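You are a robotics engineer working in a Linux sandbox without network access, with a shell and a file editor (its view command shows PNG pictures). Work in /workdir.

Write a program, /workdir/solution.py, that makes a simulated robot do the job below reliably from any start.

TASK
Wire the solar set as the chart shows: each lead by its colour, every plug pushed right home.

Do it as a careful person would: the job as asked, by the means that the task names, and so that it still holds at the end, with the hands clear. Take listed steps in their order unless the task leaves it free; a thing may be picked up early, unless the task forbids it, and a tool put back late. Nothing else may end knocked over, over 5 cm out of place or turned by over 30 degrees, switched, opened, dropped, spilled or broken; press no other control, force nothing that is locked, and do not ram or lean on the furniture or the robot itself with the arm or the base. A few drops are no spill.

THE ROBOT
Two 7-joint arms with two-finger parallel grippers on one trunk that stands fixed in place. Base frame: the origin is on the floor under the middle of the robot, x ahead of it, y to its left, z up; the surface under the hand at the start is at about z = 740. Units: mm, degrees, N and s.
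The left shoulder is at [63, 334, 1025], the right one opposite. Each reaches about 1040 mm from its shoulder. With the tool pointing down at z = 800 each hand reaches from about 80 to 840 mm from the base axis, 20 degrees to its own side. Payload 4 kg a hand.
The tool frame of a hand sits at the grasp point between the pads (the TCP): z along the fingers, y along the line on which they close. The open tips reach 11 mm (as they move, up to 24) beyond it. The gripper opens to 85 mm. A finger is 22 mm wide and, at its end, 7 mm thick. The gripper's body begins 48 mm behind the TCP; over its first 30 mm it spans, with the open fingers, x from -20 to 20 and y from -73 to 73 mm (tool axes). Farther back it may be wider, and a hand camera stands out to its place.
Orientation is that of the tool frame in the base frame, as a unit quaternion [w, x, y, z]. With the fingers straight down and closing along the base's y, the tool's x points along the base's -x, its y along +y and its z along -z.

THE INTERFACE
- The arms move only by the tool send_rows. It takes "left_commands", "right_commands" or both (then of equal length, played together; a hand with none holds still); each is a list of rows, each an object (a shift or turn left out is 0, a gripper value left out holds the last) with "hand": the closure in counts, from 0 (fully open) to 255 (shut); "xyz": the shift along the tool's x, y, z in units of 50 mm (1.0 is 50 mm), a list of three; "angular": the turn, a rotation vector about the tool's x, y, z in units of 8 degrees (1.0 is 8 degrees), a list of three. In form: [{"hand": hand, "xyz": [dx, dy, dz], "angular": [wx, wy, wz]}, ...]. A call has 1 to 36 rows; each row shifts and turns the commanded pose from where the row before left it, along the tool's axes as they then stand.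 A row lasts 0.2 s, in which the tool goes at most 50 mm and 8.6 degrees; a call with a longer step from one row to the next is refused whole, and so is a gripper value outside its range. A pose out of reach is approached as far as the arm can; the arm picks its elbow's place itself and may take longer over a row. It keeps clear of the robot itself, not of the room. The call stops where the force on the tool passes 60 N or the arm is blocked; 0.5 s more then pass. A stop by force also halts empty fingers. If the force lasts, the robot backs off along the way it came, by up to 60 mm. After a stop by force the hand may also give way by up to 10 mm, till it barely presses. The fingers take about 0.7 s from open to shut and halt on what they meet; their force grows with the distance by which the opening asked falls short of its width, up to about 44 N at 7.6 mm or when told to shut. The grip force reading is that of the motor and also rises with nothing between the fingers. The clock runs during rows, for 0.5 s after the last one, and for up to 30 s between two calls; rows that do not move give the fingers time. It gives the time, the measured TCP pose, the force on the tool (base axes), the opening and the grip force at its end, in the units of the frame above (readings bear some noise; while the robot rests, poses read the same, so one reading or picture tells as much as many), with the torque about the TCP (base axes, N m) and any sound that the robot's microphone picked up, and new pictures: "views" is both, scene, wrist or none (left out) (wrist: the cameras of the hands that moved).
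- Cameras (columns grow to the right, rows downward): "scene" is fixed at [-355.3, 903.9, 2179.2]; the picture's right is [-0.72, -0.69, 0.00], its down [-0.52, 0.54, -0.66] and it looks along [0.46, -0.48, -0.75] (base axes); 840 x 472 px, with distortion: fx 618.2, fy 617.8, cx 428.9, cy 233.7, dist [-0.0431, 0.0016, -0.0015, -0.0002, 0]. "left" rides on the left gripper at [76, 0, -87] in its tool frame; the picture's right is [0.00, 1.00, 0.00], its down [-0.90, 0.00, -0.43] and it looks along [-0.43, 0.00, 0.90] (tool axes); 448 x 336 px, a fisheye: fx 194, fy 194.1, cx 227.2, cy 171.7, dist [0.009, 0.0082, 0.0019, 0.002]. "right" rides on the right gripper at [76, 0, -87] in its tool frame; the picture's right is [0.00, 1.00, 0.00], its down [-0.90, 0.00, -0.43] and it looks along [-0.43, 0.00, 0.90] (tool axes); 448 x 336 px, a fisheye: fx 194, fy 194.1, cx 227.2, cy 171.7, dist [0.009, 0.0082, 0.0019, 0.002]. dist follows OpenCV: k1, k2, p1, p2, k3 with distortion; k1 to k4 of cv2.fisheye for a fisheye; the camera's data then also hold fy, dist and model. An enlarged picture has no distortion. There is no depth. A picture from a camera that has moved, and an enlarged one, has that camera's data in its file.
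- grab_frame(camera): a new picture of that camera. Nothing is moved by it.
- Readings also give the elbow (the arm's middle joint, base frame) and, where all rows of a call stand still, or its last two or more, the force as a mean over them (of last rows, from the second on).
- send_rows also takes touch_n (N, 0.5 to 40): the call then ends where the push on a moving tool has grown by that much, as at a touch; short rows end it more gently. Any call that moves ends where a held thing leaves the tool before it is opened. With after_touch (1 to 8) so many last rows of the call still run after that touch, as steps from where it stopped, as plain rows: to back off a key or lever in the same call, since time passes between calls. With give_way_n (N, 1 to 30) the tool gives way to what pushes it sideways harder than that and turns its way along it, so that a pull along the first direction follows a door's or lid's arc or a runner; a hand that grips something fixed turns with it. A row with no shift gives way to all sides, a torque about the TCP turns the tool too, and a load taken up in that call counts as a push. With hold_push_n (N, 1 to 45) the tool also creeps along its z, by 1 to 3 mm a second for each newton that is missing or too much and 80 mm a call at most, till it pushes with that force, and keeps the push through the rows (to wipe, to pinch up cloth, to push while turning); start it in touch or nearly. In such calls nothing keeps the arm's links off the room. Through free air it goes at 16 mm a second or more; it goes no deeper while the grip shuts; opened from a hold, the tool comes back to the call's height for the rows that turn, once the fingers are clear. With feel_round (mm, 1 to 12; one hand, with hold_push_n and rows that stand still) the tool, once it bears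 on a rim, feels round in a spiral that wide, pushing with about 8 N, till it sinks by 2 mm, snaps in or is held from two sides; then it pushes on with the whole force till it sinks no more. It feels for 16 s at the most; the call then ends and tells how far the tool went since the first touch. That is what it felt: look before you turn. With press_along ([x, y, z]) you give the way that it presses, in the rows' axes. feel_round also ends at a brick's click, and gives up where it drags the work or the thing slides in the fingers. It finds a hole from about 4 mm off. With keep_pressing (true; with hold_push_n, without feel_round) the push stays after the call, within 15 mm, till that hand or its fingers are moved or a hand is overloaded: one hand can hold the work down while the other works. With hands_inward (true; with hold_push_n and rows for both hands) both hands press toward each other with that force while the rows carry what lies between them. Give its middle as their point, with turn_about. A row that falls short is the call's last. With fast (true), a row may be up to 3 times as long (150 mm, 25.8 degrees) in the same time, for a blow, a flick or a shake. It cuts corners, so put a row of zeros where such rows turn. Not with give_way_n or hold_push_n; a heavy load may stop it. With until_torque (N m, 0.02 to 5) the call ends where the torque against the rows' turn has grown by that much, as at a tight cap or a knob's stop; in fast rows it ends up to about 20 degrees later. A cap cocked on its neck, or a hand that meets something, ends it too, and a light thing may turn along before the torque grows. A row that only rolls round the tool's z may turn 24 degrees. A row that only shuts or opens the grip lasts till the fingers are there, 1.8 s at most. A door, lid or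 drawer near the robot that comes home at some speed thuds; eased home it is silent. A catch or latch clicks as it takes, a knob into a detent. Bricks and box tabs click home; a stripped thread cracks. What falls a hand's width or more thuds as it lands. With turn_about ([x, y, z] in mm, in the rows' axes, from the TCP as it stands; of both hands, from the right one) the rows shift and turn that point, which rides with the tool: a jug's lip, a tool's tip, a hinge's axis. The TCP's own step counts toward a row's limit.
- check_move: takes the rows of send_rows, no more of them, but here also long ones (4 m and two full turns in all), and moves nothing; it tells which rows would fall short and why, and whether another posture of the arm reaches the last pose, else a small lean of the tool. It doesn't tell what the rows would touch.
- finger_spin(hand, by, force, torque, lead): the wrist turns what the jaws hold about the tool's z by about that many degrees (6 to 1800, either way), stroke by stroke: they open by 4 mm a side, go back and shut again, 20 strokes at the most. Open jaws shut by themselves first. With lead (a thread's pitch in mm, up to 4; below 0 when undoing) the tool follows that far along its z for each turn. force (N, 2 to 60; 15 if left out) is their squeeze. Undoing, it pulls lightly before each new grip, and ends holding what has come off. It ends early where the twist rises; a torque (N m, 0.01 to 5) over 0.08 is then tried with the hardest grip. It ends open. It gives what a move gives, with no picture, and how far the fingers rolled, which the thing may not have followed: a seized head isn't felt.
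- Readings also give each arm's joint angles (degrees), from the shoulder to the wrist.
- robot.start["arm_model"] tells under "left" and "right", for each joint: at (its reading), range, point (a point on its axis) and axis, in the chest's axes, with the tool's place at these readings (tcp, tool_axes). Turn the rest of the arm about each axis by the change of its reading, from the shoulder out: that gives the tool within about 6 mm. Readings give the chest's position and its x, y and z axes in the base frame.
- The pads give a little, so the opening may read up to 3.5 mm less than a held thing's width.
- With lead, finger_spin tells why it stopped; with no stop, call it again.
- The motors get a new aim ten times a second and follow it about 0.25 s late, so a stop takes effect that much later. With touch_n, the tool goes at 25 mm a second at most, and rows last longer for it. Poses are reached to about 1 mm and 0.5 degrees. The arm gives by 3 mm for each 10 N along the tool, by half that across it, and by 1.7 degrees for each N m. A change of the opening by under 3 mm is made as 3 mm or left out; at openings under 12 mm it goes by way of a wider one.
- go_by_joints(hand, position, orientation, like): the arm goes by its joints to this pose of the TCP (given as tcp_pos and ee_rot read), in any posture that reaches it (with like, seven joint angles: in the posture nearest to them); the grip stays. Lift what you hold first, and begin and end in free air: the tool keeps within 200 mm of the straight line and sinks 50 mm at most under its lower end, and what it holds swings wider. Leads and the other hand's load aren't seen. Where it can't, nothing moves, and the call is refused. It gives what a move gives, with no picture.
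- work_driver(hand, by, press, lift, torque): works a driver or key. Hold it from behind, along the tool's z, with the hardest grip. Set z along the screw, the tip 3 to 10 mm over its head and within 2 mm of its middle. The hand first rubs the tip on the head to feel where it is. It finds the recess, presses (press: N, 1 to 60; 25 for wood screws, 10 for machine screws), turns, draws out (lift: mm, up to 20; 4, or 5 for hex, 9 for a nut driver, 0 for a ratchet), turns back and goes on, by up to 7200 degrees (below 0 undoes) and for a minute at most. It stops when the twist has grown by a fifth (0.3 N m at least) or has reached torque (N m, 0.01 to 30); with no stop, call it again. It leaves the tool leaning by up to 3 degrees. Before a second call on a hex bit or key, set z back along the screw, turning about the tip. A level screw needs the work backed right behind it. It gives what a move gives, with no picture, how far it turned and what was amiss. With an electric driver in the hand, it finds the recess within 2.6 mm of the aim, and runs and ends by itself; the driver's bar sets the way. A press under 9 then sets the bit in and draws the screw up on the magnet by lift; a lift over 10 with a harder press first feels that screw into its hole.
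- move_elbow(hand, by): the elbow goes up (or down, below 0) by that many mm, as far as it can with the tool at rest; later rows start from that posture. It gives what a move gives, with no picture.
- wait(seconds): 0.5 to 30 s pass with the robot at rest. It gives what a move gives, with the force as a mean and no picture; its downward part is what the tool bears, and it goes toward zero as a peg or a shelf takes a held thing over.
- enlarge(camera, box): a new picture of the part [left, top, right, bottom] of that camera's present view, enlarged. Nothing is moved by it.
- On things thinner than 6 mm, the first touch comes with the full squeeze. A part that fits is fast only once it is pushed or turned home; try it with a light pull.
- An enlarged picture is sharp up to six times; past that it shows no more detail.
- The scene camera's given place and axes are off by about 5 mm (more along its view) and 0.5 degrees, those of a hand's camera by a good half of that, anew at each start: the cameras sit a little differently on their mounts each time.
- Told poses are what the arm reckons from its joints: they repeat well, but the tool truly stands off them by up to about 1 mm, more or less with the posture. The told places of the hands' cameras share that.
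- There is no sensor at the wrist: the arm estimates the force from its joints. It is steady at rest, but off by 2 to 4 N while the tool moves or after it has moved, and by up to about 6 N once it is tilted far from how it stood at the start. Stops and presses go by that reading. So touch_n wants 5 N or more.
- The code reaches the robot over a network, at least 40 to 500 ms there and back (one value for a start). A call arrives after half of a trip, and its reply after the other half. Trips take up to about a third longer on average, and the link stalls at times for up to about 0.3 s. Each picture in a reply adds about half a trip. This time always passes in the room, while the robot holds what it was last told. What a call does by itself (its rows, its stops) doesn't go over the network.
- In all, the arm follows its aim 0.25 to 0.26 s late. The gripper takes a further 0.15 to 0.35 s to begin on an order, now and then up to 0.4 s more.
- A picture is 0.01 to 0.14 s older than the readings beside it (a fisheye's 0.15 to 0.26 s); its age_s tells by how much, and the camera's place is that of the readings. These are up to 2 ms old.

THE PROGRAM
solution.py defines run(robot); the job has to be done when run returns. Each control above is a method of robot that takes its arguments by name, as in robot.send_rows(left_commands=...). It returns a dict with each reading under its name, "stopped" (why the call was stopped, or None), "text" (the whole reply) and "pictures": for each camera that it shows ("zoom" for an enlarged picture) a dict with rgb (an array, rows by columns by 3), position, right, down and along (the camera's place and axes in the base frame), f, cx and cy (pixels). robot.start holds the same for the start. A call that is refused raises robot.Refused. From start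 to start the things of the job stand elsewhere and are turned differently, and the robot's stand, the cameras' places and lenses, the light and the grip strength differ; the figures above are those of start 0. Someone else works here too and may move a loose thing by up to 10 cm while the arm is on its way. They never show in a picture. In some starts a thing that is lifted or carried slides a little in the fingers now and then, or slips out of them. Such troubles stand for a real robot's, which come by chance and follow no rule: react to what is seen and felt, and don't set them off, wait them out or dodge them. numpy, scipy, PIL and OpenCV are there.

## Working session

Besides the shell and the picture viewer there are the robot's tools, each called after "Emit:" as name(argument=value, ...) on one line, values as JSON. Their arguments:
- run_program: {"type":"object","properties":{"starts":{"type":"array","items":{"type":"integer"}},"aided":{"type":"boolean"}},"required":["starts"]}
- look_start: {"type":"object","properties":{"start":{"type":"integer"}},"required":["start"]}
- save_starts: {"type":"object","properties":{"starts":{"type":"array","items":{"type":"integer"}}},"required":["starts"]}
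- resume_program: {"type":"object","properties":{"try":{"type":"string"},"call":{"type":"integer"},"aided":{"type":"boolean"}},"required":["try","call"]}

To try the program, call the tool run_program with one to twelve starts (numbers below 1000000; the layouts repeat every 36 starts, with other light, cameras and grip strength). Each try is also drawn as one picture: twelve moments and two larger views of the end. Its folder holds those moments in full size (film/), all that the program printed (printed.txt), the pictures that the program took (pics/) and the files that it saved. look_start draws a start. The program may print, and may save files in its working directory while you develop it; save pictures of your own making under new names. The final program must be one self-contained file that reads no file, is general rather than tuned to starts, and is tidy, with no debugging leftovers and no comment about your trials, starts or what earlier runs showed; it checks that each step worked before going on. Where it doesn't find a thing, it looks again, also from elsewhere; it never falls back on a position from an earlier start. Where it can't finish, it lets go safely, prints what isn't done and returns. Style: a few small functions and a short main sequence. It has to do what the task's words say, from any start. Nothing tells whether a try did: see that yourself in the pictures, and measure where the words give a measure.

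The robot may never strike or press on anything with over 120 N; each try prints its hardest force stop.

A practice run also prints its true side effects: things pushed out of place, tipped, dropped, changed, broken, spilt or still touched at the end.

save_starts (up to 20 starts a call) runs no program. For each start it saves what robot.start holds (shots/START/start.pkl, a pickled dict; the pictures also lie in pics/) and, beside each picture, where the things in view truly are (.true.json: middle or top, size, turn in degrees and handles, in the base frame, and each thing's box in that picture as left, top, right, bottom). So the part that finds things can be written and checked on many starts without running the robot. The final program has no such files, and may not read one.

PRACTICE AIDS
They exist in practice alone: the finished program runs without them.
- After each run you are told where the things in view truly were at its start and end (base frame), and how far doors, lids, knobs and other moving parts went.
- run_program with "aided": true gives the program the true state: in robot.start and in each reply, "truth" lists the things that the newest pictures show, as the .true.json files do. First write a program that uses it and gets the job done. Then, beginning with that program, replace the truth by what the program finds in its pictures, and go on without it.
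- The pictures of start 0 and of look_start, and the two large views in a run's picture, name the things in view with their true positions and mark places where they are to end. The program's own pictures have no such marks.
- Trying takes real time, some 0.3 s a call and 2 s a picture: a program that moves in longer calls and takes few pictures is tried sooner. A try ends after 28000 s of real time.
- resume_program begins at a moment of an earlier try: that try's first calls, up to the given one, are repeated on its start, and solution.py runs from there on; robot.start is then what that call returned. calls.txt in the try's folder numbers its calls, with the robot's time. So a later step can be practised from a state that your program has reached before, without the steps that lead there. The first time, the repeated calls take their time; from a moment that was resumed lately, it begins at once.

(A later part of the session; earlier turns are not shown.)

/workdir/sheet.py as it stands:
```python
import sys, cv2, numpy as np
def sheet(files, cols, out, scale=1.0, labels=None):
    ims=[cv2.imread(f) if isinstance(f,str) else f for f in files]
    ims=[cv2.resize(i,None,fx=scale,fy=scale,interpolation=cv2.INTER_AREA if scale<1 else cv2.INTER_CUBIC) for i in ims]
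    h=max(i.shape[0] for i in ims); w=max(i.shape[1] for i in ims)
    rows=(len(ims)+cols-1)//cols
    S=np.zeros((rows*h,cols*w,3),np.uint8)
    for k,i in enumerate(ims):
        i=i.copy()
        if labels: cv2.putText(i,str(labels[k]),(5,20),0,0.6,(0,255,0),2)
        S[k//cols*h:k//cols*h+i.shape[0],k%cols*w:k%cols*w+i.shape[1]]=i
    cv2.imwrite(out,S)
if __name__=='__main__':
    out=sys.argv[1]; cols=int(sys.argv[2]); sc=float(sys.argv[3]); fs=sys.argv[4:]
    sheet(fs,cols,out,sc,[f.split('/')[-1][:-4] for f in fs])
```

```bash
cd /workdir && cat core.py
```

```text
"""Wire the solar set: eight plugs into eight sockets, all found with the hand cameras."""
from dataclasses import dataclass, field
from functools import cached_property
from itertools import product

import cv2
import numpy as np
from scipy.ndimage import maximum_filter
from scipy.spatial.transform import Rotation

# ---- What the chart and the labels say ----
CHART = {"PANEL": "yellow", "PUMP": "blue", "LAMP": "white", "BATTERY": "red"}  # in working order
PORTS = ("BATTERY", "PANEL", "PUMP", "LAMP")  # on the controller, from left to right

# ---- Sizes (mm) ----
TABLE = 740.0
SOCKET_Z = TABLE + 40
HOUSINGS = {"PANEL": [(0, 47, 80), (30, 102, 250)], "BATTERY": [(0, 60, 115)], "LAMP": [(0, 41, 190)],
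            "PUMP": [(0, 60, 155)], "CONTROLLER": [(0, 30, 76)]}  # about a socket: front, half width, height
PLUG_HALF, BODY_END, PIN_END = 8.0, 15.0, 24.0  # from the middle of a plug
STATION = 5  # the step in which a cable is followed
FINGER_TIP = 24.0  # beyond the TCP
OPEN, NARROW, SHUT = 170, 200, 255  # gripper counts: 28, 18 and 0 mm
BODY_WIDTHS, CABLE_WIDTHS = (14, 16.25), (0.8, 5)  # openings that tell what the fingers hold
PITCH = 25.0  # the fingers lean forward, which keeps the hand clear of the housings
ELBOW_OUT = [-60, 35, -85, 105, 40, 70, 150]  # a posture that leaves the wrist room to turn
X, Y, Z = np.eye(3)


class Trouble(Exception):
    """A step did not work."""


class Tangle(Trouble):
    """A step did not work because a cable was in the way."""


@dataclass
class Plug:
    colour: str
    middle: np.ndarray
    yaw: float
    score: float


@dataclass
class Socket:
    name: str
    housing: str
    place: np.ndarray
    filled: bool = False

    @property
    def colour(self):
        return CHART[self.name]


@dataclass
class Bench:
    origin: np.ndarray  # the foot of the controller's front, at its middle
    sockets: list
    views: list = field(default_factory=list)  # of the latest survey

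    @property
    def empty(self):
        return [socket for socket in self.sockets if not socket.filled]


# ---- Geometry ----

def turn(axis, degrees):
    return Rotation.from_rotvec(np.radians(degrees) * axis).as_matrix()


def tool_axes(yaw=0.0, pitch=0.0):
    """Fingers down, leaning by pitch toward the heading yaw; the camera is behind them."""
    return turn(Z, yaw) @ turn(Y, -pitch) @ np.diag([-1.0, 1.0, -1.0])


def grid(xs, ys, z):
    x, y = np.meshgrid(xs, ys, indexing="ij")
    return np.stack([x, y, np.full(x.shape, z)], axis=-1)


def arc(x, radius, start, end, n, power=1.0):
    """Points round the x axis, at angles from straight up; a power under 1 squares them off."""
    angles = np.radians(np.linspace(start, end, n))
    points = np.stack([0 * angles, np.sin(angles), np.cos(angles)], axis=1)
    return x * X + radius * np.sign(points) * np.abs(points) ** power


def circle(radius, n):
    return arc(0, radius, 0, 360, n + 1)[:-1]


def segments(*curves):
    return np.concatenate([np.stack([curve[:-1], curve[1:]], axis=1) for curve in curves])


def pad_edges():
    """The two finger pads at the opening OPEN, in the tool frame."""
    line, curves = np.linspace, []
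    for side in (1, -1):
        curves += [line([x, side * y, -12.3], [x, side * y, 19.4], 7)
                   for x, y in ((11, 14.2), (11, 15.75), (11, 20.8), (-11, 14.2))]
        curves += [line([11, side * 15.75, z], [11, side * 20.8, z], 6) for z in (-13.3, 20.4)]
        curves += [line([11, side * 14.2, 20.4], [-11, side * 14.2, 20.4], 4)]
    return segments(*curves)


def lying_edges():
    """What shows of a plug from above; x runs toward its pin."""
    line = np.linspace
    curves = [line([14.5, -6, 5], [14.5, 6, 5], 5), line([-14.7, -5, 3], [-14.7, 5, 3], 5),
              line([-23.6, -2, 1], [-23.6, 2, 1], 3)]
    for side in (1, -1):
        curves += [line([-12, side * 7.85, 0], [12, side * 7.85, 0], 8),
                   line([-15.7, side * 4.2, 0], [-22.6, side * 3.25, 0], 4)]
    return segments(*curves)


def held_edges():
    """What shows of a plug in the fingers, seen from behind."""
    line = np.linspace
    curves = [arc(-14.7, 4.3, -95, 95, 13), arc(-23.6, 2.05, -80, 80, 6),
              arc(-14.7, 5.95, -120, 120, 15, 0.5), arc(12.6, 7.85, -55, 55, 15, 0.5)]
    for side in (1, -1):
        curves += [line([-15.7, side * 4.2, 0], [-22.6, side * 3.25, 0], 4),
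                   line([-7.8, side * 7.85, 1.6], [12.6, side * 7.85, 1.6], 6),
                   arc(-12, 7.85, side * 80, side * 135, 6, 0.5)]
    return segments(*curves)


def ring_edges():
    return segments(arc(0, 8.0, 0, 360, 25), arc(0, 3.2, 0, 360, 17))


def in_housing(points, sockets, margin=0.0):
    """Whether any of the points lies within a housing."""
    for socket in sockets:
        x, y, _ = (points - socket.place).T
        for front, half, height in HOUSINGS[socket.housing]:
            if np.any((x > front - margin) & (abs(y) < half + margin) & (points[:, 2] < TABLE + height)):
                return True
    return False


# ---- Pictures ----

def ramp(value, low, high):
    return np.clip((value - low) / (high - low), 0, 1)


def sample(image, pixels):
    flat = pixels.reshape(-1, 2).astype(np.float32)
    padded = np.pad(flat, ((0, -len(flat) % 1000), (0, 0))).reshape(-1, 1000, 2)
    values = cv2.remap(image, padded, None, cv2.INTER_LINEAR)
    return values.reshape(-1, *image.shape[2:])[:len(flat)].reshape(pixels.shape[:-1] + image.shape[2:])


def peaks(image, size, least):
    return [tuple(p) for p in np.argwhere((image == maximum_filter(image, size)) & (image > least))]


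class View:
    """A picture with its camera, sampled at points in space."""

    def __init__(self, picture, position, table=None):
        self.data, self.position, self.table = picture, position, table
        self.axes = np.array([picture["right"], picture["down"], picture["along"]])
        self.log = np.log(picture["rgb"].astype(np.float32) + 8)

    def project(self, points):
        x, y, z = np.moveaxis((points - self.position) @ self.axes.T, -1, 0)
        if self.data.get("model") == "fisheye":
            radius = np.hypot(x, y) + 1e-9
            angle = np.arctan2(radius, z)
            scale = angle * np.polyval([*self.data["dist"][::-1], 1], angle ** 2) / radius
        else:
            scale = 1 / np.maximum(z, 1e-3)
        f = self.data["f"]
        return np.stack([self.data["cx"] + f * x * scale,
                         self.data["cy"] + self.data.get("fy", f) * y * scale], axis=-1)

    def at(self, image, points):
        return sample(image, self.project(points))

    def shows(self, colour, points):
        return self.at(self.colours[colour], points)

    @cached_property
    def colours(self):
        """How much each pixel (0 to 1) is of each colour, judged against the table's colour."""
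        r, g, b = np.moveaxis(cv2.GaussianBlur(self.log, (0, 0), 0.6) - self.table, -1, 0)
        red, blue, light = r - g, b - g, (r + g + b) / 3
        cool = blue - red
        deep_blue = ramp(cool, 0.7, 1.0) * ramp(blue, 0.25, 0.45)
        pale = ramp(cool, 0.15, 0.35) * ramp(-cool, -1.0, -0.75) * ramp(light, -0.4, -0.1)
        return {"red": ramp(red, 0.2, 0.5) * ramp(blue, -0.3, -0.1),
                "yellow": ramp(-blue - red, 0.15, 0.45) * ramp(-cool, -0.1, 0.1),
                "blue": deep_blue,
                "green": ramp(-blue - red, 0.15, 0.3) * ramp(cool, 0.3, 0.45),
                "white": pale * (1 - cv2.dilate(deep_blue, np.ones((5, 5)))),  # blue things have pale fringes
                "dark": ramp(-light, 0.3, 0.9)}

    def other_leads(self, colour):
        return np.max([self.colours[other] for other in CHART.values() if other != colour], axis=0)

    def match(self, edges, gap):
        """How well (0 to 1) each set of edges lies on steps of colour."""
        a, b = np.moveaxis(self.project(edges), -2, 0)
        across = (b - a)[..., ::-1] * [1, -1]
        across *= gap / (np.linalg.norm(across, axis=-1, keepdims=True) + 1e-6)
        image = cv2.GaussianBlur(self.log, (0, 0), gap / 1.5)
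        step = np.linalg.norm(sample(image, (a + b) / 2 + across) - sample(image, (a + b) / 2 - across), axis=-1)
        return np.mean(step / (step + 0.4), axis=-1)

    def fit(self, edges, middle, axes, shifts, turns=(0, 0, 0), frame=None):
        """The middle and the axes at which a shape matches best, and how well it does.

        The search spans the shifts along the rows of frame (by default right, down and along
        the line of sight) and the turns about the shape's own axes.
        """
        if frame is None:
            sight = (middle - self.position) / np.linalg.norm(middle - self.position)
            down = np.cross(sight, self.axes[0])
            down /= np.linalg.norm(down)
            frame = np.array([np.cross(down, sight), down, sight])
        rng, spans = np.random.default_rng(0), np.array([*shifts, *turns], float)
        tries = rng.uniform(-1, 1, (12000, 6)) * rng.uniform(0.1, 1, (12000, 1)) * spans
        for gap, spread in zip((5, 3, 2, 1.3, 1, 1), (0.12, 0.08, 0.05, 0.03, 0.015, 0)):
            middles = middle + tries[:, :3] @ frame
            turned = axes @ Rotation.from_rotvec(tries[:, 3:], degrees=True).as_matrix()
            score = self.match(middles[:, None, None] + edges @ turned.transpose(0, 2, 1)[:, None], gap)
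            order = np.argsort(0.02 * np.sum((tries / (spans + 1e-9)) ** 2, axis=1) - score)[:20]
            a, b, c = tries[order[rng.integers(20, size=(3, 800))]]
            noise = spread * spans * rng.normal(size=(800, 6))
            mixed = a + (0.6 * (b - c) + noise) * rng.uniform(size=(800, 1))
            tries = np.clip(np.vstack([tries[order], mixed]), -spans, spans)
        return middles[order[0]], turned[order[0]], score[order[0]]


# ---- The hands ----

class Hand:
    """One arm with its camera. Both hands share the dict of the latest readings."""

    def __init__(self, robot, side, readings):
        self.robot, self.side, self.readings = robot, side, readings
        self.sign = 1 if side == "left" else -1
        self.shoulder = np.add(robot.start["arm_model"][side]["point"][1], readings["chest position"])
        self.camera = robot.start["pictures"][side]
        self.mount = self.axes.T @ (self.camera["position"] - self.place)
        self.optics = np.array([self.camera[k] for k in ("right", "down", "along")]) @ self.axes
        self.table = None  # the table's colour to this camera

    def read(self, name):
        return np.array(self.readings[f"{self.side}_{name}"], float)

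    @property
    def place(self):
        return self.read("tcp_pos")

    @property
    def axes(self):
        return Rotation.from_quat(np.roll(self.read("ee_rot"), -1)).as_matrix()

    def rows(self, poses, step=np.inf, swing=np.inf):
        place, axes, rows = self.place, self.axes, []
        for goal, goal_axes in poses:
            spin = Rotation.from_matrix(axes.T @ goal_axes).as_rotvec(degrees=True)
            n = 1 + int(max(np.linalg.norm(goal - place) / step, np.linalg.norm(spin) / swing))
            for i in range(n):
                now = axes @ turn(spin, i / n)
                rows.append({"xyz": list(now.T @ (goal - place) / n / 50), "angular": list(spin / n / 8)})
            place, axes = goal, goal_axes
        return rows

    def send(self, rows, **options):
        for i in range(0, len(rows), 36):
            reply = self.robot.send_rows(**{f"{self.side}_commands": rows[i:i + 36]}, **options)
            self.readings.update(reply)
            if reply["stopped"]:
                break
        return reply

    def reaches(self, *poses):
        """Whether the hand can go through the poses without stretching the arm out."""
        wrists = [place - 310 * axes[:, 2] for place, axes in poses]
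        if max(np.linalg.norm(wrist - self.shoulder) for wrist in wrists) > 705:
            return False
        return "fall short" not in self.robot.check_move(**{f"{self.side}_commands": self.rows(poses)})["text"]

    def move(self, *poses, step=40.0, **options):
        """Go through the poses in straight lines and come to rest at the last."""
        reply = self.send(self.rows(poses, step, 8.0) + [{}], **options)
        if not reply["stopped"] and np.linalg.norm(self.place - poses[-1][0]) > 3:
            reply = self.send(self.rows(poses[-1:], step, 8.0) + [{}], **options)
        if reply["stopped"] or np.linalg.norm(self.place - poses[-1][0]) > 6:
            raise Trouble(f"the {self.side} hand did not get there ({reply['stopped']})")

    def shift(self, by):
        """Shift the arm's aim slowly, whatever holds the hand back."""
        n = 1 + int(np.linalg.norm(by) / 3)
        return self.send([{"xyz": list(self.axes.T @ by / n / 50)}] * n + [{}, {}])

    def go_by_joints(self, place, axes):
        quaternion = np.roll(Rotation.from_matrix(axes).as_quat(), 1)
        try:
            self.readings.update(self.robot.go_by_joints(
                hand=self.side, position=list(place), orientation=list(quaternion), like=ELBOW_OUT))
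        except self.robot.Refused as refusal:
            raise Trouble(f"the {self.side} hand has no way there") from refusal

    def travel(self, place, axes):
        """Go to a pose high over the table, in another posture if the joints call for it."""
        if not self.reaches((place, axes)):
            self.go_by_joints(place, axes)
        self.move((place, axes))

    def grip(self, counts):
        self.send([{"hand": counts}, {}])
        return float(self.read("opening"))

    def look(self, point=None, size=90):
        """A picture of the hand's camera: the whole view, or enlarged about a point."""
        position = self.place + self.axes @ self.mount
        if point is None:
            return View(self.robot.grab_frame(camera=self.side)["pictures"][self.side], position, self.table)
        lens = dict(self.camera, **dict(zip(("right", "down", "along"), self.optics @ self.axes.T)))
        corner = View(lens, position).project(point) - size / 2
        left, top = np.clip(corner, 0, np.subtract(self.camera["rgb"].shape[1::-1], size)).astype(int).tolist()
        reply = self.robot.enlarge(camera=self.side, box=[left, top, left + size, top + size])
        return View(reply["pictures"]["zoom"], position, self.table)

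    def camera_at(self, position, pitch):
        """The pose of the hand that puts its camera at that position."""
        axes = tool_axes(0, pitch)
        return position - axes @ self.mount, axes


def calibrate(hand):
    """Find where the camera truly sits on the hand, from the look of the two finger pads."""
    hand.grip(OPEN)
    view = hand.look(hand.place + hand.axes @ [10, 0, 5])
    seen, _, score = view.fit(pad_edges(), hand.place, hand.axes, (12, 12, 12))
    hand.mount = hand.mount - hand.axes.T @ (seen - hand.place)
    note("CAL", hand.side, hand.mount, round(score, 2))


def park(hand, origin):
< truncated lines 353-536 >
...ch.origin[0] - 80, max(least_x, bench.origin[0] - 200), -10)
    spots = grid(xs if len(xs) else [bench.origin[0] - 80], near[1] + np.arange(-160, 161, 10), TABLE + PLUG_HALF)
    return min(spots.reshape(-1, 3), key=lambda spot: cost(spot) + (hand.sign * spot[1] < -150))


# ---- Picking up and setting down ----

def hold_offset():
    """From a level plug's middle to the TCP: behind its front, the finger tips just off the table."""
    lean = np.radians(PITCH)
    return np.array([-1 - FINGER_TIP * np.sin(lean), 0, FINGER_TIP * np.cos(lean) + 11 * np.sin(lean) + 1 - PLUG_HALF])


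def holding(middle, plug_axes):
    """The pose of the hand that holds a plug so."""
    return middle + plug_axes @ hold_offset(), plug_axes @ tool_axes(0, PITCH)


def held_plug(hand):
    """The picture of the plug in the fingers, the plug's middle, its axes and by how much its nose dips."""
    view = hand.look(hand.place + hand.axes @ [0, 0, 18], 120)
    usual = hand.axes @ tool_axes(0, PITCH).T
    expected = hand.place - usual @ hold_offset()
    middle, axes, score = view.fit(held_edges(), expected, usual, (2, 12, 16), (8, 45, 5))
    dip = -np.degrees(np.arcsin(axes[:, 0] @ usual[:, 2]))
    note("   held", usual.T @ (middle - expected), "dip", round(dip, 1), round(score, 2), "at", middle, truth(hand))
    if score < 0.4:
        raise Trouble("no plug shows in the fingers")
    return view, middle, usual @ turn(Y, dip), dip


def raised(pose, height):
    return pose[0] + height * Z, pose[1]


def lowest_tip(pose):
    place, axes = pose
    return place[2] + FINGER_TIP * axes[2, 2] - 11 * abs(axes[2, 0])


def has_room(pose, sockets):
    """Whether the fingers, the gripper's body and the camera keep off the housings."""
    outline = [(x, y, z) for xs, ys, zs in (((-11, 11), (-22, 0, 22), (20, -10)), ((-20, 20), (-55, 0, 55), (-48,)),
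                                            ((-40, 0, 40, 100), (-45, 0, 45), (-78, -120)))
               for x, y, z in product(xs, ys, zs)]
    return not in_housing(pose[0] + outline @ pose[1].T, sockets, 4)


def lower(hand, pose):
    """Come straight down to a pose at the table, or as far as the hand gets."""
    reply = hand.send(hand.rows([pose], 4, 8.0) + [{}], touch_n=10)
    if reply["stopped"]:
        hand.shift(2 * Z)
    note("   lower", hand.place - pose[0], reply["stopped"])
    return hand.place[2] - pose[0][2]


def close_on(hand, widths):
    width = hand.grip(SHUT)
    note("   width", width)
    if not widths[0] < width < widths[1]:
        raise (Tangle if width > widths[0] else Trouble)(f"the fingers closed to {width:.1f} mm")


def pick(hand, pose, counts, widths):
    """Close the fingers at a pose; what they hold has to be of the expected width."""
    hand.grip(counts)
    hand.move(raised(pose, 100), raised(pose, 50))
    if lower(hand, pose) > 6:
        raise Tangle("something lies under the fingers")
    close_on(hand, widths)


def pick_plug(hand, plug, bench):
    """Take a plug by its body. Where its cable props it up, take it anew with the hand tipped to suit."""
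    pick(hand, holding(plug.middle, turn(Z, plug.yaw)), OPEN, BODY_WIDTHS)
    for _ in range(3):
        _, middle, axes, dip = held_plug(hand)
        if -10 < dip < 12:
            return
        poses = (holding(middle, axes @ turn(Y, -spare)) for spare in (0, 8))
        pose = next((pose for pose in poses if has_room(pose, bench.sockets) and hand.reaches(pose)), None)
        if pose:
            hand.grip(OPEN)
            pose = raised(pose, max(0, TABLE + 1 - lowest_tip(pose)))
            hand.move(raised(pose, 6), step=5, touch_n=15)
            lower(hand, pose)
            close_on(hand, BODY_WIDTHS)
    raise Tangle(f"the {plug.colour} plug stands askew")


def holds_on(view, plug, skip):
    """Places to take a lead by, the best first: near the plug, but beyond the leads that lie on it."""
    stations = follow_lead(view, plug, 240)
    leads = np.maximum(view.other_leads(plug.colour), view.colours[plug.colour] / 2)
    holds = []
    for i, (point, yaw, _) in enumerate(stations):
        way = i * STATION
        if skip <= way < 10 or way >= max(skip, 40):
            crowd = crowding(view, leads, point, yaw, (-16, 17), (12.5, 23) if way < 10 else (6.5, 18))
            under = [under for _, _, under in stations]
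            cost = crowd + way / 3000 + 0.5 * any(under[max(i - 4, 0):i + 4]) + 0.2 * any(under[i:i + 20])
            holds.append((cost, way, point, yaw))
    return [hold[1:] for hold in sorted(holds, key=lambda hold: hold[0])]


def pull_out(hand, plug, bench, skip):
    """Take a lead where the fingers have room, and draw its plug out from under the other cables."""
    view = look_down(hand, plug.middle - turn(Z, plug.yaw) @ X * 70)
    for (way, point, yaw), flip in product(holds_on(view, plug, skip)[:8], (0, 180)):
        pose = np.array([*point[:2], TABLE + FINGER_TIP + 0.5]), tool_axes(yaw + flip)
        drawn = pose[0] + turn(Z, yaw) @ [-way - 30, 0, 45]
        drawn[0] = min(drawn[0], max(point[0], bench.origin[0] - 70))
        if has_room(pose, bench.sockets) and hand.reaches(raised(pose, 100), pose, (drawn, pose[1])):
            note("   pull", point, round(yaw), flip, "way", way)
            pick(hand, pose, *((OPEN, BODY_WIDTHS) if way < 10 else (NARROW, CABLE_WIDTHS)))
            carry(hand, pose, (drawn, pose[1]), raised((drawn, pose[1]), 45 + way / 2))
            return pose
    raise Trouble(f"the {hand.side} hand finds no hold on the {plug.colour} lead")


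def carry(hand, grasp, *poses):
    """Take a lead through the poses. If it catches, bring it back to where it was grasped."""
    try:
        hand.move(*poses, step=20, touch_n=12)
    except Trouble as trouble:
        if hand.read("opening") < CABLE_WIDTHS[0]:
            raise
        put_back(hand, grasp)
        raise Tangle("the lead has caught on something") from trouble


def put_back(hand, grasp):
    hand.move(raised(grasp, np.clip(hand.place[2] - grasp[0][2], 10, 90)), step=20, touch_n=20)
    lower(hand, raised(grasp, 1))


def set_down(hand, plug, grasp, bench, near):
    """Lay the plug that was taken up at the pose grasp on a bare spot, pointing roughly ahead."""
    free = np.linalg.norm(grasp[0] - plug.middle)
    for limit in (30, 60, 120, 180):
        yaw = np.clip(plug.yaw, -limit, limit)
        swing = turn(Z, yaw - plug.yaw)
        offset = swing @ (grasp[0] - plug.middle)
        spot = clear_spot(hand, bench, plug.colour, near, bench.origin[0] - 240 - offset[0])
        pose = spot + offset + 2 * Z, swing @ grasp[1]
        ahead = pose[0] + turn(Z, yaw) @ [free / 3, 0, 80 + free / 2], pose[1]
        if has_room(pose, bench.sockets) and hand.reaches(ahead, pose):
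            note("   set down", spot, round(yaw))
            carry(hand, grasp, ahead)
            lower(hand, pose)
            return
    put_back(hand, grasp)
    raise Trouble(f"the {hand.side} hand can't lay the {plug.colour} plug down")


def let_go(hand, bench):
    """Open the fingers, near the table if they hold something, and withdraw the hand."""
    if hand.read("grip_force") > 10 and hand.read("opening") > CABLE_WIDTHS[0] and hand.place[2] > TABLE + 45:
        lower(hand, (np.array([*hand.place[:2], TABLE + 35]), hand.axes))
    hand.grip(OPEN)
    up = hand.place - 60 * hand.axes[:, 2]
    hand.move((up, hand.axes), (np.array([min(up[0], bench.origin[0] - 150), up[1], TABLE + 260]), hand.axes))
    park(hand, bench.origin)


# ---- Plugging in ----

def way_to(socket, plug, level):
    """The poses by which a plug goes from where it lies to the front of a socket."""
    lying, lane = turn(Z, plug.yaw), socket.place[0] - 130
    return [holding(plug.middle + lying @ [-25, 0, 12], lying),
            holding(np.array([min(plug.middle[0] - 25, lane), plug.middle[1], TABLE + 90]), lying),
            holding(socket.place + [-130, 0, 50], level),
            holding(socket.place + [-85, 0, 20], level),
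            holding(socket.place + [-48, 0, -3], level)]


def level_for(hand, plug, socket, bench):
    """The plug's axes at the socket, rolled about the round pin if the reach needs it; or None."""
    grasp = holding(plug.middle, turn(Z, plug.yaw))
    if has_room(grasp, bench.sockets) and min(hand.sign * plug.middle[1], hand.sign * socket.place[1]) > -280:
        for roll in (0, 15, 30):
            level = turn(X, -hand.sign * roll)
            if hand.reaches(raised(grasp, 100), grasp, *way_to(socket, plug, level), holding(socket.place, level)):
                return level
    return None


def aim(hand, socket, level):
    """The pose of the hand at which the pin's tip meets the socket, from a picture of both."""
    view, middle, axes, dip = held_plug(hand)
    if not -12 < dip < 22:
        raise Trouble(f"the {socket.colour} plug sits askew in the fingers")
    ring, _, score = view.fit(ring_edges(), socket.place, np.eye(3), (0, 6, 3), frame=np.eye(3))
    note("   ring", ring, round(score, 2))
    if score > 0.55:
        socket.place[1] = ring[1]
    carry = level @ axes.T
    return socket.place + carry @ (hand.place - middle - PIN_END * axes[:, 0]), carry @ hand.axes


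def push_home(hand, touch, firmly):
    """Push straight ahead from the place touch till the plug snaps in; then take the load off."""
    for gap in (6, 4):
        hand.shift(touch - gap * X - hand.place)
    start, rest, sent, snapped = hand.place, hand.read("ft_force"), 0, False
    for advance in [8] + [4] * 10:
        before, reply = hand.place, hand.shift(advance * X)
        sent, push = sent + advance, (rest - hand.read("ft_force"))[0]
        note("      push", round(push, 1), hand.place - touch, "snap" * ("snap" in reply["text"]), reply["stopped"] or "", truth(hand))
        stalled = push > 20 and hand.place[0] - before[0] < 0.4
        was_home, snapped = snapped, snapped or "snap" in reply["text"]
        if was_home or reply["stopped"] or push > 45 or (stalled and not firmly and not snapped):
            break
    if not reply["stopped"]:
        hand.shift((hand.place[0] - start[0] - sent) * X)
    return snapped


def plug_in(hand, socket, level):
    """Push the plug in the fingers into the socket before it; after a miss, aim a little aside."""
    before = hand.place, hand.axes
    for attempt, (side, up) in enumerate(((0, 0), (0, 2), (0, -2), (0, 0), (2, 0), (-2, 0))):
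        place, axes = aim(hand, socket, level)
        place = place + level @ [0, side, up]
        hand.move((place - 9 * X, axes), step=8)
        if push_home(hand, place, firmly=attempt > 2):
            socket.filled = True
            return
        hand.move((hand.place - 15 * X, hand.axes), before, step=5)
    raise Trouble(f"the {socket.colour} plug does not go in")


# ---- The job ----

def next_job(plugs, bench, other_end):
    """The next plug and its socket: lead by lead, and as a rule first the end that has farther to go."""
    for colour in CHART.values():
        ends = [plug for plug in plugs if plug.colour == colour]
        empty = sorted((s for s in bench.empty if s.colour == colour), key=lambda s: s.housing == "CONTROLLER")
        if ends:
            ends.sort(key=lambda plug: abs(plug.middle[1] - empty[0].place[1]))
            return (ends[1], empty[1]) if other_end and len(ends) > 1 else (ends[0], empty[0])
    raise Trouble("no loose plug is in sight")


def choose_hand(hands, plug, socket, bench):
    """The nearer hand that can do the whole move, or else the one nearer to the plug."""
    ranked = sorted(hands, key=lambda hand: -hand.sign * (plug.middle[1] + socket.place[1]))
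    able = (hand for hand in ranked if level_for(hand, plug, socket, bench) is not None)
    return next(able, max(hands, key=lambda hand: hand.sign * plug.middle[1]))


def wire(hand, plug, socket, bench, level):
    """Take a plug to its socket and push it home, or else put it back."""
    pick_plug(hand, plug, bench)
    grasp, way = (hand.place, hand.axes), way_to(socket, plug, level)
    carry(hand, grasp, *way)
    try:
        plug_in(hand, socket, level)
    except Trouble:
        if hand.read("opening") > BODY_WIDTHS[0]:
            hand.move((hand.place - 15 * X, hand.axes), *way[:1:-1], step=20)
            put_back(hand, grasp)
        raise
    hand.grip(OPEN)


def work_on(hand, plug, socket, bench, tangled, setbacks):
    """Put a plug into its socket if it lies free and in reach; else lay it where it does."""
    plug, view = look_closely(hand, plug, bench)
    level = level_for(hand, plug, socket, bench)
    note("   close", plug.middle, round(plug.yaw), round(plug.score, 2), "level", level is not None and round(level[2, 1], 2), truth(hand, plug.middle))
    if level is not None and not tangled and (is_free(view, plug) or setbacks % 4 == 3):
        wire(hand, plug, socket, bench, level)
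    else:
        grasp = pull_out(hand, plug, bench, skip=60 if tangled else 0)
        across = np.clip(plug.middle[1], socket.place[1] - 200, socket.place[1] + 200)
        set_down(hand, plug, grasp, bench, np.array([bench.origin[0] - 130, np.clip(across, -100, 100), TABLE]))
        hand.grip(OPEN)


def check_sockets(hands, bench):
    """A socket whose hole shows has lost its plug."""
    for place, _ in look_for_rings(hands, bench.origin, 0):
        for socket in bench.sockets:
            if np.linalg.norm(place - socket.place) < 8:
                note("   LOST" * socket.filled, socket.name * socket.filled, socket.housing * socket.filled)
                socket.filled = False


def wire_all(hands, bench):
    setbacks, tangles, tangled = 0, 0, False
    while bench.empty and setbacks < 10:
        hand, to_do, was_tangled, tangled = None, len(bench.empty), tangled, False
        try:
            plugs = find_plugs(hands, bench, setbacks)
            note("PLUGS", [(p.colour[0], *p.middle[:2].round().astype(int).tolist(), int(p.yaw), round(float(p.score), 2)) for p in plugs])
            plug, socket = next_job(plugs, bench, other_end=tangles % 4 > 1)
            hand = choose_hand(hands, plug, socket, bench)
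            note("JOB", hand.side, plug.colour, plug.middle, socket.name, socket.housing, hand.readings["t"], "call", hand.robot.n)
            work_on(hand, plug, socket, bench, was_tangled, setbacks)
        except Trouble as trouble:
            note("   TROUBLE", trouble)
            tangled = isinstance(trouble, Tangle)
        if hand:
            let_go(hand, bench)
        setbacks, tangles = (0, 0) if len(bench.empty) < to_do else (setbacks + 1, tangles + tangled)
        if tangled or not bench.empty:
            check_sockets(hands, bench)


def run(robot):
    readings = dict(robot.start)
    hands = [Hand(robot, side, readings) for side in ("left", "right")]
    for hand in hands:
        calibrate(hand)
    bench = find_bench(hands)
    wire_all(hands, bench)
    for socket in bench.empty:
        print(f"Not done: the {socket.colour} plug is not in {socket.name} ({socket.housing}).")
```

```bash
cd /workdir && cat dev.py; cat brief.sh; cat show.py; cat views.py; ls runs
```

```text
# ---- dev ----
import time as _t, pickle as _pk, sys as _sys, traceback as _tb
_S = {}
def note(*a):
    if 'log' in _S: print(*a, file=_S['log']); _S['log'].flush()
def truth(hand, near=None):
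    t = _S.get('truth') if near is not None else hand.robot.last.get('truth')
    if not t: return ''
    t = t['things'] if isinstance(t, dict) else t
    ps = [p for p in t if p['name'].endswith('plug')]
    if not ps: return ''
    p = min(ps, key=lambda p: np.linalg.norm(np.array(p['centre']) - (hand.place if near is None else near)))
    return f"| true {np.array(p['centre'])} yaw {p['yaw'] + 90:.0f} tilt {p['tilt']}"
class _Robot:
    def __init__(self, robot):
        self._r = robot; self.start = robot.start; self.Refused = robot.Refused; self.n = 0; self.last = None
    def __getattr__(self, name):
        f = getattr(self._r, name)
        def call(**k):
            self.n += 1
            t0 = _t.time(); r = f(**k); self.last = r
            key = name + ('_touch' if 'touch_n' in k else ''); e = _S['times'].setdefault(key, [0, 0.0]); e[0] += 1; e[1] += _t.time() - t0
            if r.get('stopped') and name != 'check_move': note('   STOP', self.n, r['stopped'], r.get('left_ft_force'), r.get('right_ft_force'))
            return r
        return call
_look = Hand.look
def _look2(self, *a, **k):
    v = _look(self, *a, **k)
    r = self.robot
    _S['truth'] = r.last.get('truth')
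    _S['views'].append(dict(n=r.n, who=_sys._getframe(1).f_code.co_name, side=self.side, position=v.position, place=self.place, axes=self.axes,
        opening=float(self.read('opening')), table=self.table, data={k: x for k, x in v.data.items() if k != 'rgb'}, truth=r.last.get('truth'), mount=self.mount))
    _pk.dump(_S['views'], open('views.pkl', 'wb'))
    return v
Hand.look = _look2
_run = run
def run(robot):
    _S['log'] = open('log.txt', 'w'); _S['views'] = []; _S['times'] = {}; t0 = _t.time()
    np.set_printoptions(suppress=True, precision=1)
    _S['robot'] = _Robot(robot)
    try: _run(_S['robot'])
    except Exception: note('CRASH', _tb.format_exc()); print('CRASH')
    note('END', _S['robot'].last.get('t'), _S['robot'].n, round(_t.time() - t0), {k: (n, round(t)) for k, (n, t) in _S['times'].items()})
#!/bin/bash
# brief.sh RUN : the log without the survey lines, pushes in one line
python - "$1" <<'P'
import sys,re
out=[];push=[]
for l in open(f'runs/{sys.argv[1]}/log.txt'):
    l=l.rstrip()
    if l.startswith(('PLUGS','CAL','RINGS')): continue
    m=re.match(r'\s+push (\S+) \[\s*(\S+)\s+(\S+)\s+(\S+?)\s*\] (snap)?',l)
    if m: push.append(f"{float(m[1]):.0f}@{m[2]}{'!' if m[5] else ''}"); continue
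    if push: out[-1]+=' | push '+' '.join(push); push=[]
    l=re.sub(r'\s+',' ',l).replace('[ ','[').replace('the force on the tool changed by as much as was asked','TOUCH'); l=re.sub(r'; the commanded pose[^)\[]*','',l)
    if l.startswith(' lower') and l.endswith('None'): continue
    if l.startswith((' width',' ring')): out[-1]+=' ;'+l; continue
    out.append(l)
print('\n'.join(x[:260] for x in out))
P
import sys
from views import *
from sheet import sheet
run=sys.argv[1]; who=sys.argv[2].split(','); lo=int(sys.argv[3]) if len(sys.argv)>3 else 0; hi=int(sys.argv[4]) if len(sys.argv)>4 else 9999
vs=[v for v in views(run) if v['who'] in who and lo<=v['n']<=hi]
cols=int(sys.argv[5]) if len(sys.argv)>5 else 4; sc=float(sys.argv[6]) if len(sys.argv)>6 else 0.7
sheet([v['file'] for v in vs],min(cols,len(vs)),'tmp/a.png',sc,[f"{v['n']} {v['side'][0]}" for v in vs])
import pickle, glob, numpy as np, cv2, json
import core
from core import *
core.note=lambda *a: None
np.set_printoptions(suppress=True,precision=1,linewidth=200)
def views(run):
    vs=pickle.load(open(f'runs/{run}/views.pkl','rb'))
    fs=[f for f in sorted(glob.glob(f'runs/{run}/pics/*.png'),key=lambda f:int(f.split('/')[-1].split('_')[0])) if '/000_' not in f]
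    for v,f in zip(vs,fs):
        v['file']=f; v['id']=f.split('/')[-1].split('_')[0]
    return [v for v in vs if 'file' in v]
def view(v):
    return View(dict(v['data'],rgb=cv2.imread(v['file'])[:,:,::-1].copy()),v['position'],v['table'])
def things(v):
    t=v['truth']
    return t['things'] if isinstance(t,dict) else t
def nearest_plug(v):
    ps=[t for t in things(v) or [] if t['name'].endswith('plug')]
    return min(ps,key=lambda t:np.linalg.norm(np.array(t['centre'])-v['place'])) if ps else None
def row(run):
    l=[x for x in open(f'runs/{run}/log.txt') if x.startswith('ROW')][0].split(); return float(l[1]),float(l[2])
def canvas(V,scale=2):
    return cv2.resize(np.clip((V.data['rgb'][:,:,::-1]/255.)**0.7*255,0,255).astype(np.uint8),None,fx=scale,fy=scale,interpolation=cv2.INTER_CUBIC)
def dots(V,im,points,scale=2,colour=(0,255,0),r=16):
    for p in (V.project(np.reshape(points,(-1,3)))+0.5)*scale-0.5:
        cv2.circle(im,tuple(np.round(p*16).astype(int).tolist()),r,colour,-1,cv2.LINE_AA,4)
    return im
002_start1
004_start2
005_start2
006_start2
007_start0
007_start1
007_start10
007_start11
007_start2
007_start3
007_start4
007_start5
007_start6
007_start7
007_start8
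007_start9
008_start2
009_start2
010_start1
011_start1
012_start0
012_start1
012_start2
013_start2
014_start3
014_start4
014_start5
014_start7
014_start8
014_start9
015_start4
016_start13
016_start14
016_start5
016_start8
017_start0
018_start0
018_start1
018_start2
018_start3
019_start1
019_start10
019_start11
019_start12
019_start13
019_start3
019_start4
019_start5
019_start6
019_start7
019_start8
019_start9
```

```bash
cd /workdir && sed -n 350,540p core.py
```

```text
def park(hand, origin):
    hand.go_by_joints(origin + [-200, hand.sign * 450, 280], tool_axes(0, 15))


def lookouts(hands, origin, attempt):
    """Bring the cameras to four places along the table in turn; each attempt has its own."""
    shift = ((0, 0, 0), (-30, 60, -30), (-30, -60, -30))[attempt % 3]
    for hand in hands:
        for side in (375, 125):
            hand.travel(*hand.camera_at(origin + [-170, hand.sign * side, 290] + shift, 7))
            yield hand
        park(hand, origin)


# ---- Finding the sockets ----

def find_controller(hands):
    """The foot of the green controller's front, at its middle."""
    for x, y in ((400, 130), (460, 220), (340, 220)):
        for hand in hands:
            hand.travel(np.array([x, hand.sign * y, 1020.0]), tool_axes(0, 28))
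        found = []
        for hand in hands:
            view = hand.look()
            near = grid(np.arange(x + 20, x + 130, 5), hand.sign * y + np.arange(-200, 200, 5), TABLE)
            view.table = hand.table = np.median(view.at(view.log, near), axis=(0, 1))
            points = grid(np.arange(400, 900, 2), np.arange(-400, 400, 2), TABLE)
            green = view.shows("green", points) > 0.5
            count, labels, stats, _ = cv2.connectedComponentsWithStats(green.astype(np.uint8))
            if count > 1 and stats[1:, 4].max() > 1000:
                blob = points[labels == 1 + stats[1:, 4].argmax()]
                foot = blob[blob[:, 0] < blob[:, 0].min() + 20]
                found.append([np.percentile(foot[:, 0], 10) - 8, np.mean(foot[:, 1]), TABLE])
        if found:
            return np.mean(found, axis=0)
    raise Trouble("no controller in sight")


def rings_in(view, origin):
    """Empty sockets in a picture, each as (place, colour of its housing): a pale ring round a hole."""
    points = grid(origin[0] + np.arange(-25, 25.0), view.position[1] + np.arange(-170, 170, 0.5), SOCKET_Z)
    grey = view.log.mean(axis=2)
    hole = np.mean([view.at(grey, points + d) for d in circle(1, 3)], axis=0)
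    ring = np.array([view.at(grey, points + d) for d in circle(4.9, 10)])
    score = (ring.mean(axis=0) - 1.5 * ring.std(axis=0) - hole) * (hole > 1)
    for peak in peaks(score, (51, 61), 0.9):
        around = {c: view.shows(c, points[peak] + circle(12, 12)).mean() for c in ("red", "blue", "green")}
        colour = max(around, key=around.get)
        yield points[peak], colour if around[colour] > 0.4 else "pale"


def look_for_rings(hands, origin, attempt):
    for hand in lookouts(hands, origin, attempt):
        yield from rings_in(hand.look(np.array([origin[0], hand.place[1], SOCKET_Z]), 200), origin)


def find_bench(hands):
    """The row of housings with its eight sockets."""
    origin, seen = find_controller(hands), []
    for hand in hands:
        park(hand, origin)
    for attempt in range(3):
        for place, colour in look_for_rings(hands, origin, attempt):
            if all(abs(place[1] - other[1]) > 20 for other, _ in seen):
                seen.append((place, colour))
        seen.sort(key=lambda ring: -ring[0][1])
        note("RINGS", origin.round(), [(*p[:2].round(1).tolist(), c) for p, c in seen])
        of = {c: [p for p, colour in seen if colour == c] for c in ("green", "red", "blue", "pale")}
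        if [len(places) for places in of.values()] == [4, 1, 1, 2]:
            origin[0] = np.median([place[0] for place, _ in seen])
            labels = [(name, "CONTROLLER") for name in PORTS]
            labels += [(name, name) for name in ("BATTERY", "PUMP", "PANEL", "LAMP")]
            return Bench(origin, [Socket(*label, np.array([origin[0], *place[1:]]))
                                  for label, place in zip(labels, sum(of.values(), []))])
    raise Trouble("not all sockets are in sight")


# ---- Finding the plugs ----

def hidden(view, point, sockets):
    """Whether the line of sight to a point of the table meets a housing or a seated plug."""
    line = point + np.linspace(0, 0.5, 60)[:, None] * (view.position - point)
    seated = [socket.place - 18 * X for socket in sockets if socket.filled]
    return in_housing(line, sockets) or any((abs(line - m) < [26, 13, 10]).all(axis=1).any() for m in seated)


def plugs_in(view, colour, xs, ys, sockets):
    """Plugs of a colour that lie on that part of the table."""
    points = grid(np.arange(*xs, 2), np.arange(*ys, 2), TABLE + PLUG_HALF + 2)
    filled = cv2.GaussianBlur(view.shows(colour, points), (0, 0), 2.5)
    body = grid([-11, -5, 0, 5, 11], [-5, 0, 5], 2).reshape(-1, 3)
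    beside = np.array([[x, y, 0] for x in (-12, 0, 12) for y in (-16, 16)] + [[27, y, 0] for y in (-5, 5)])
    sleeve, cable = np.array([[-19, 0, 1], [-22, 0, 1]]), np.array([[-28, 0, 0], [-32, 0, -1]])
    yaws = np.arange(-180, 180, 10.0)
    turns = np.array([turn(Z, yaw).T for yaw in yaws])
    for peak in peaks(filled + 1e-6 * points[..., 0], 10, 0.55):
        if hidden(view, points[peak], sockets):
            continue
        middles = points[peak] + grid(np.arange(-8, 9, 2), np.arange(-8, 9, 2), -2).reshape(-1, 3)

        def share(what, spots):
            return view.shows(what, middles[:, None, None] + spots @ turns).mean(axis=-1)

        score = (share(colour, body) - share(colour, beside)
                 + 0.3 * (share("dark", sleeve) - share(colour, sleeve) + share(colour, cable)))
        i, j = np.unravel_index(score.argmax(), score.shape)
        if score[i, j] > 0.75:
            yield Plug(colour, middles[i], yaws[j], score[i, j])


def find_plugs(hands, bench, attempt):
    """The loose plugs that are still to be put in."""
    bench.views = [hand.look() for hand in lookouts(hands, bench.origin, attempt)]
    wanted, found, plugs = [socket.colour for socket in bench.empty], [], []
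    for view, colour in product(bench.views, set(wanted)):
        xs, ys = bench.origin[0] + [-320, 130], view.position[1] + [-300, 300]
        for plug in plugs_in(view, colour, xs, ys, bench.sockets):
            plug.score -= abs(plug.middle[1] - view.position[1]) / 1500
            found.append(plug)
    for plug in sorted(found, key=lambda plug: -plug.score):
        if plug.colour in wanted and all(np.linalg.norm(plug.middle - p.middle) > 14 for p in plugs):
            wanted.remove(plug.colour)
            plugs.append(plug)
    return plugs


def look_down(hand, point):
    hand.travel(*hand.camera_at(np.array([point[0] - 70, point[1], TABLE + 290]), 15))
    return hand.look(point, 190)


def look_closely(hand, plug, bench):
    """The plug again, from straight above, and the picture of it."""
    view = look_down(hand, plug.middle - turn(Z, plug.yaw) @ X * 15)
    near = list(plugs_in(view, plug.colour, plug.middle[0] + [-40, 40], plug.middle[1] + [-40, 40], bench.sockets))
    if not near:
        raise Trouble(f"the {plug.colour} plug is not where it was")
    best = max(near, key=lambda p: p.score - np.linalg.norm(p.middle - plug.middle) / 50)
    middle, axes, score = view.fit(lying_edges(), best.middle, turn(Z, best.yaw), (6, 6, 0), (0, 0, 30), np.eye(3))
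    return Plug(plug.colour, middle, np.degrees(np.arctan2(axes[1, 0], axes[0, 0])), score), view


def crowding(view, image, point, yaw, along, across):
    """How much (0 to 1) of the strips on both sides of a point is taken up by what the image marks."""
    strips = grid(np.arange(*along), np.concatenate([np.arange(*across), -np.arange(*across)]), 0)
    return view.at(image, point + strips @ turn(Z, yaw).T).mean()


def follow_lead(view, plug, length):
    """Stations along a lead from its plug's middle on, as (point, heading to the plug, under another lead)."""
    own, others = cv2.GaussianBlur(view.colours[plug.colour], (0, 0), 1.2), view.other_leads(plug.colour)
    likely, ahead = np.maximum(own, 0.4 * others), np.arange(2, 19.0)
    point, yaw, stations = plug.middle, plug.yaw, []
    for way in np.arange(0, length, STATION):
        passed = point + np.arange(0, 10 if way == 0 else STATION)[:, None] * (turn(Z, yaw) @ X)
        stations.append((point, yaw, view.at(others * (1 - own), passed).max() > 0.5))
        if way >= PIN_END:
            yaws = yaw + np.arange(-30, 31, 3)
            backs = np.array([turn(Z, option) @ -X for option in yaws])
            score = view.at(likely, point + ahead[:, None, None] * backs).mean(axis=0) - abs(yaws - yaw) / 300
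            if score.max() < 0.25:
                break
            yaw = yaws[score.argmax()]
        point = point - turn(Z, yaw) @ X * STATION - Z * (point[2] > TABLE + 4) / 2
    return stations


def is_free(view, plug):
    """Whether no other lead lies where the fingers go, or across the plug or the cable near it."""
    crowd = crowding(view, view.other_leads(plug.colour), plug.middle, plug.yaw, (-15, 12), (9, 22))
    under = [i * STATION for i, (_, _, under) in enumerate(follow_lead(view, plug, 100)) if under]
    note("   crowd", round(crowd, 3), "under", under)
    return crowd < 0.04 and not under


def clear_spot(hand, bench, colour, near, least_x):
    """A bare place on the table about a point, within the hand's half and the middle."""
    others = [view.other_leads(colour) for view in bench.views]

    def cost(spot):
        view, image = min(zip(bench.views, others), key=lambda pair: abs(pair[0].position[1] - spot[1]))
        busy = crowding(view, image, spot, 0, (-36, 36, 2), (1, 36, 2))
        return busy + crowding(view, image, spot, 0, (-90, -36, 2), (1, 16, 2)) / 5 + np.linalg.norm(spot - near) / 6000

    xs = np.arange(bench.origin[0] - 80, max(least_x, bench.origin[0] - 200), -10)
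    spots = grid(xs if len(xs) else [bench.origin[0] - 80], near[1] + np.arange(-160, 161, 10), TABLE + PLUG_HALF)
    return min(spots.reshape(-1, 3), key=lambda spot: cost(spot) + (hand.sign * spot[1] < -150))


# ---- Picking up and setting down ----
```

```bash
cd /workdir && ./brief.sh 019_start1 | head -70; python show.py 019_start1 look_down,find_plugs 0 9999 4 0.7; nproc; free -g
```

```text
JOB left yellow [552. -86.1 748. ] PANEL PANEL 52.3 call 41
 close [551.1 -84.2 748. ] -25 0.66 level 0.0 | true [552. -84. 748.] yaw -26 tilt 90
 crowd 0.0 under [] ; width 15.7
 held [-1. -0.1 -0.6] dip 0.5 0.6 at [550.4 -83.8 748.6] | true [552. -85. 748.] yaw -25 tilt 90
 held [0.6 0.1 -1.6] dip -0.2 0.6 at [605.4 310.9 773.6] | true [605. 310. 774.] yaw 0 tilt 89 ; ring [654. 311. 780.3] 0.67 | push 3@3.1 7@5.4 12@7. 10@10.7! 19@10.9
JOB right yellow [476. -69.3 748. ] PANEL CONTROLLER 127.7 call 80
 close [475.6 -67.8 748. ] -61 0.62 level 0.0 | true [475. -68. 748.] yaw -62 tilt 90
 crowd 0.0 under [] ; width 15.7
 held [-0.2 0. 0.1] dip 0.2 0.62 at [475.7 -68.4 747.8] | true [475. -68. 748.] yaw -62 tilt 90
 held [0.3 0.1 -0.5] dip 0.2 0.67 at [605.2 -25.5 775.3] | true [604. -25. 776.] yaw 0 tilt 89 ; ring [654. -26.2 780.3] 0.76 | push 0@3.6 5@6.2 9@7.5 11@10.1 14@12.2! 22@12.3
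JOB right blue [566. -24.6 748. ] PUMP PUMP 195.7 call 120
 TROUBLE the blue plug is not where it was
JOB right blue [564. -18.9 748. ] PUMP PUMP 227.2 call 142
 TROUBLE the blue plug is not where it was
JOB right blue [566. -24.2 748. ] PUMP PUMP 255.9 call 163
 TROUBLE the blue plug is not where it was
JOB right blue [564. -24.4 748. ] PUMP PUMP 284.7 call 184
 TROUBLE the blue plug is not where it was
JOB right blue [564. -19.2 748. ] PUMP PUMP 313.9 call 205
 TROUBLE the blue plug is not where it was
JOB right blue [566. -22.1 748. ] PUMP PUMP 344.7 call 226
 TROUBLE the blue plug is not where it was
JOB right blue [566. -24. 748.] PUMP PUMP 374.4 call 248
 TROUBLE the blue plug is not where it was
JOB right blue [566. -19.2 748. ] PUMP PUMP 404.2 call 270
 TROUBLE the blue plug is not where it was
JOB right blue [566. -22.2 748. ] PUMP PUMP 432.9 call 291
 TROUBLE the blue plug is not where it was
JOB right blue [564. -24.4 748. ] PUMP PUMP 461.9 call 312
 TROUBLE the blue plug is not where it was
END 473.4 318 1023 {'send_rows': (122, 430), 'enlarge': (22, 37), 'check_move': (80, 48), 'grab_frame': (50, 87), 'go_by_joints': (40, 236), 'send_rows_touch': (4, 181)}
2
               total        used        free      shared  buff/cache   available
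Mem:               3           0           3           0           0           3
Swap:              0           0           0
```

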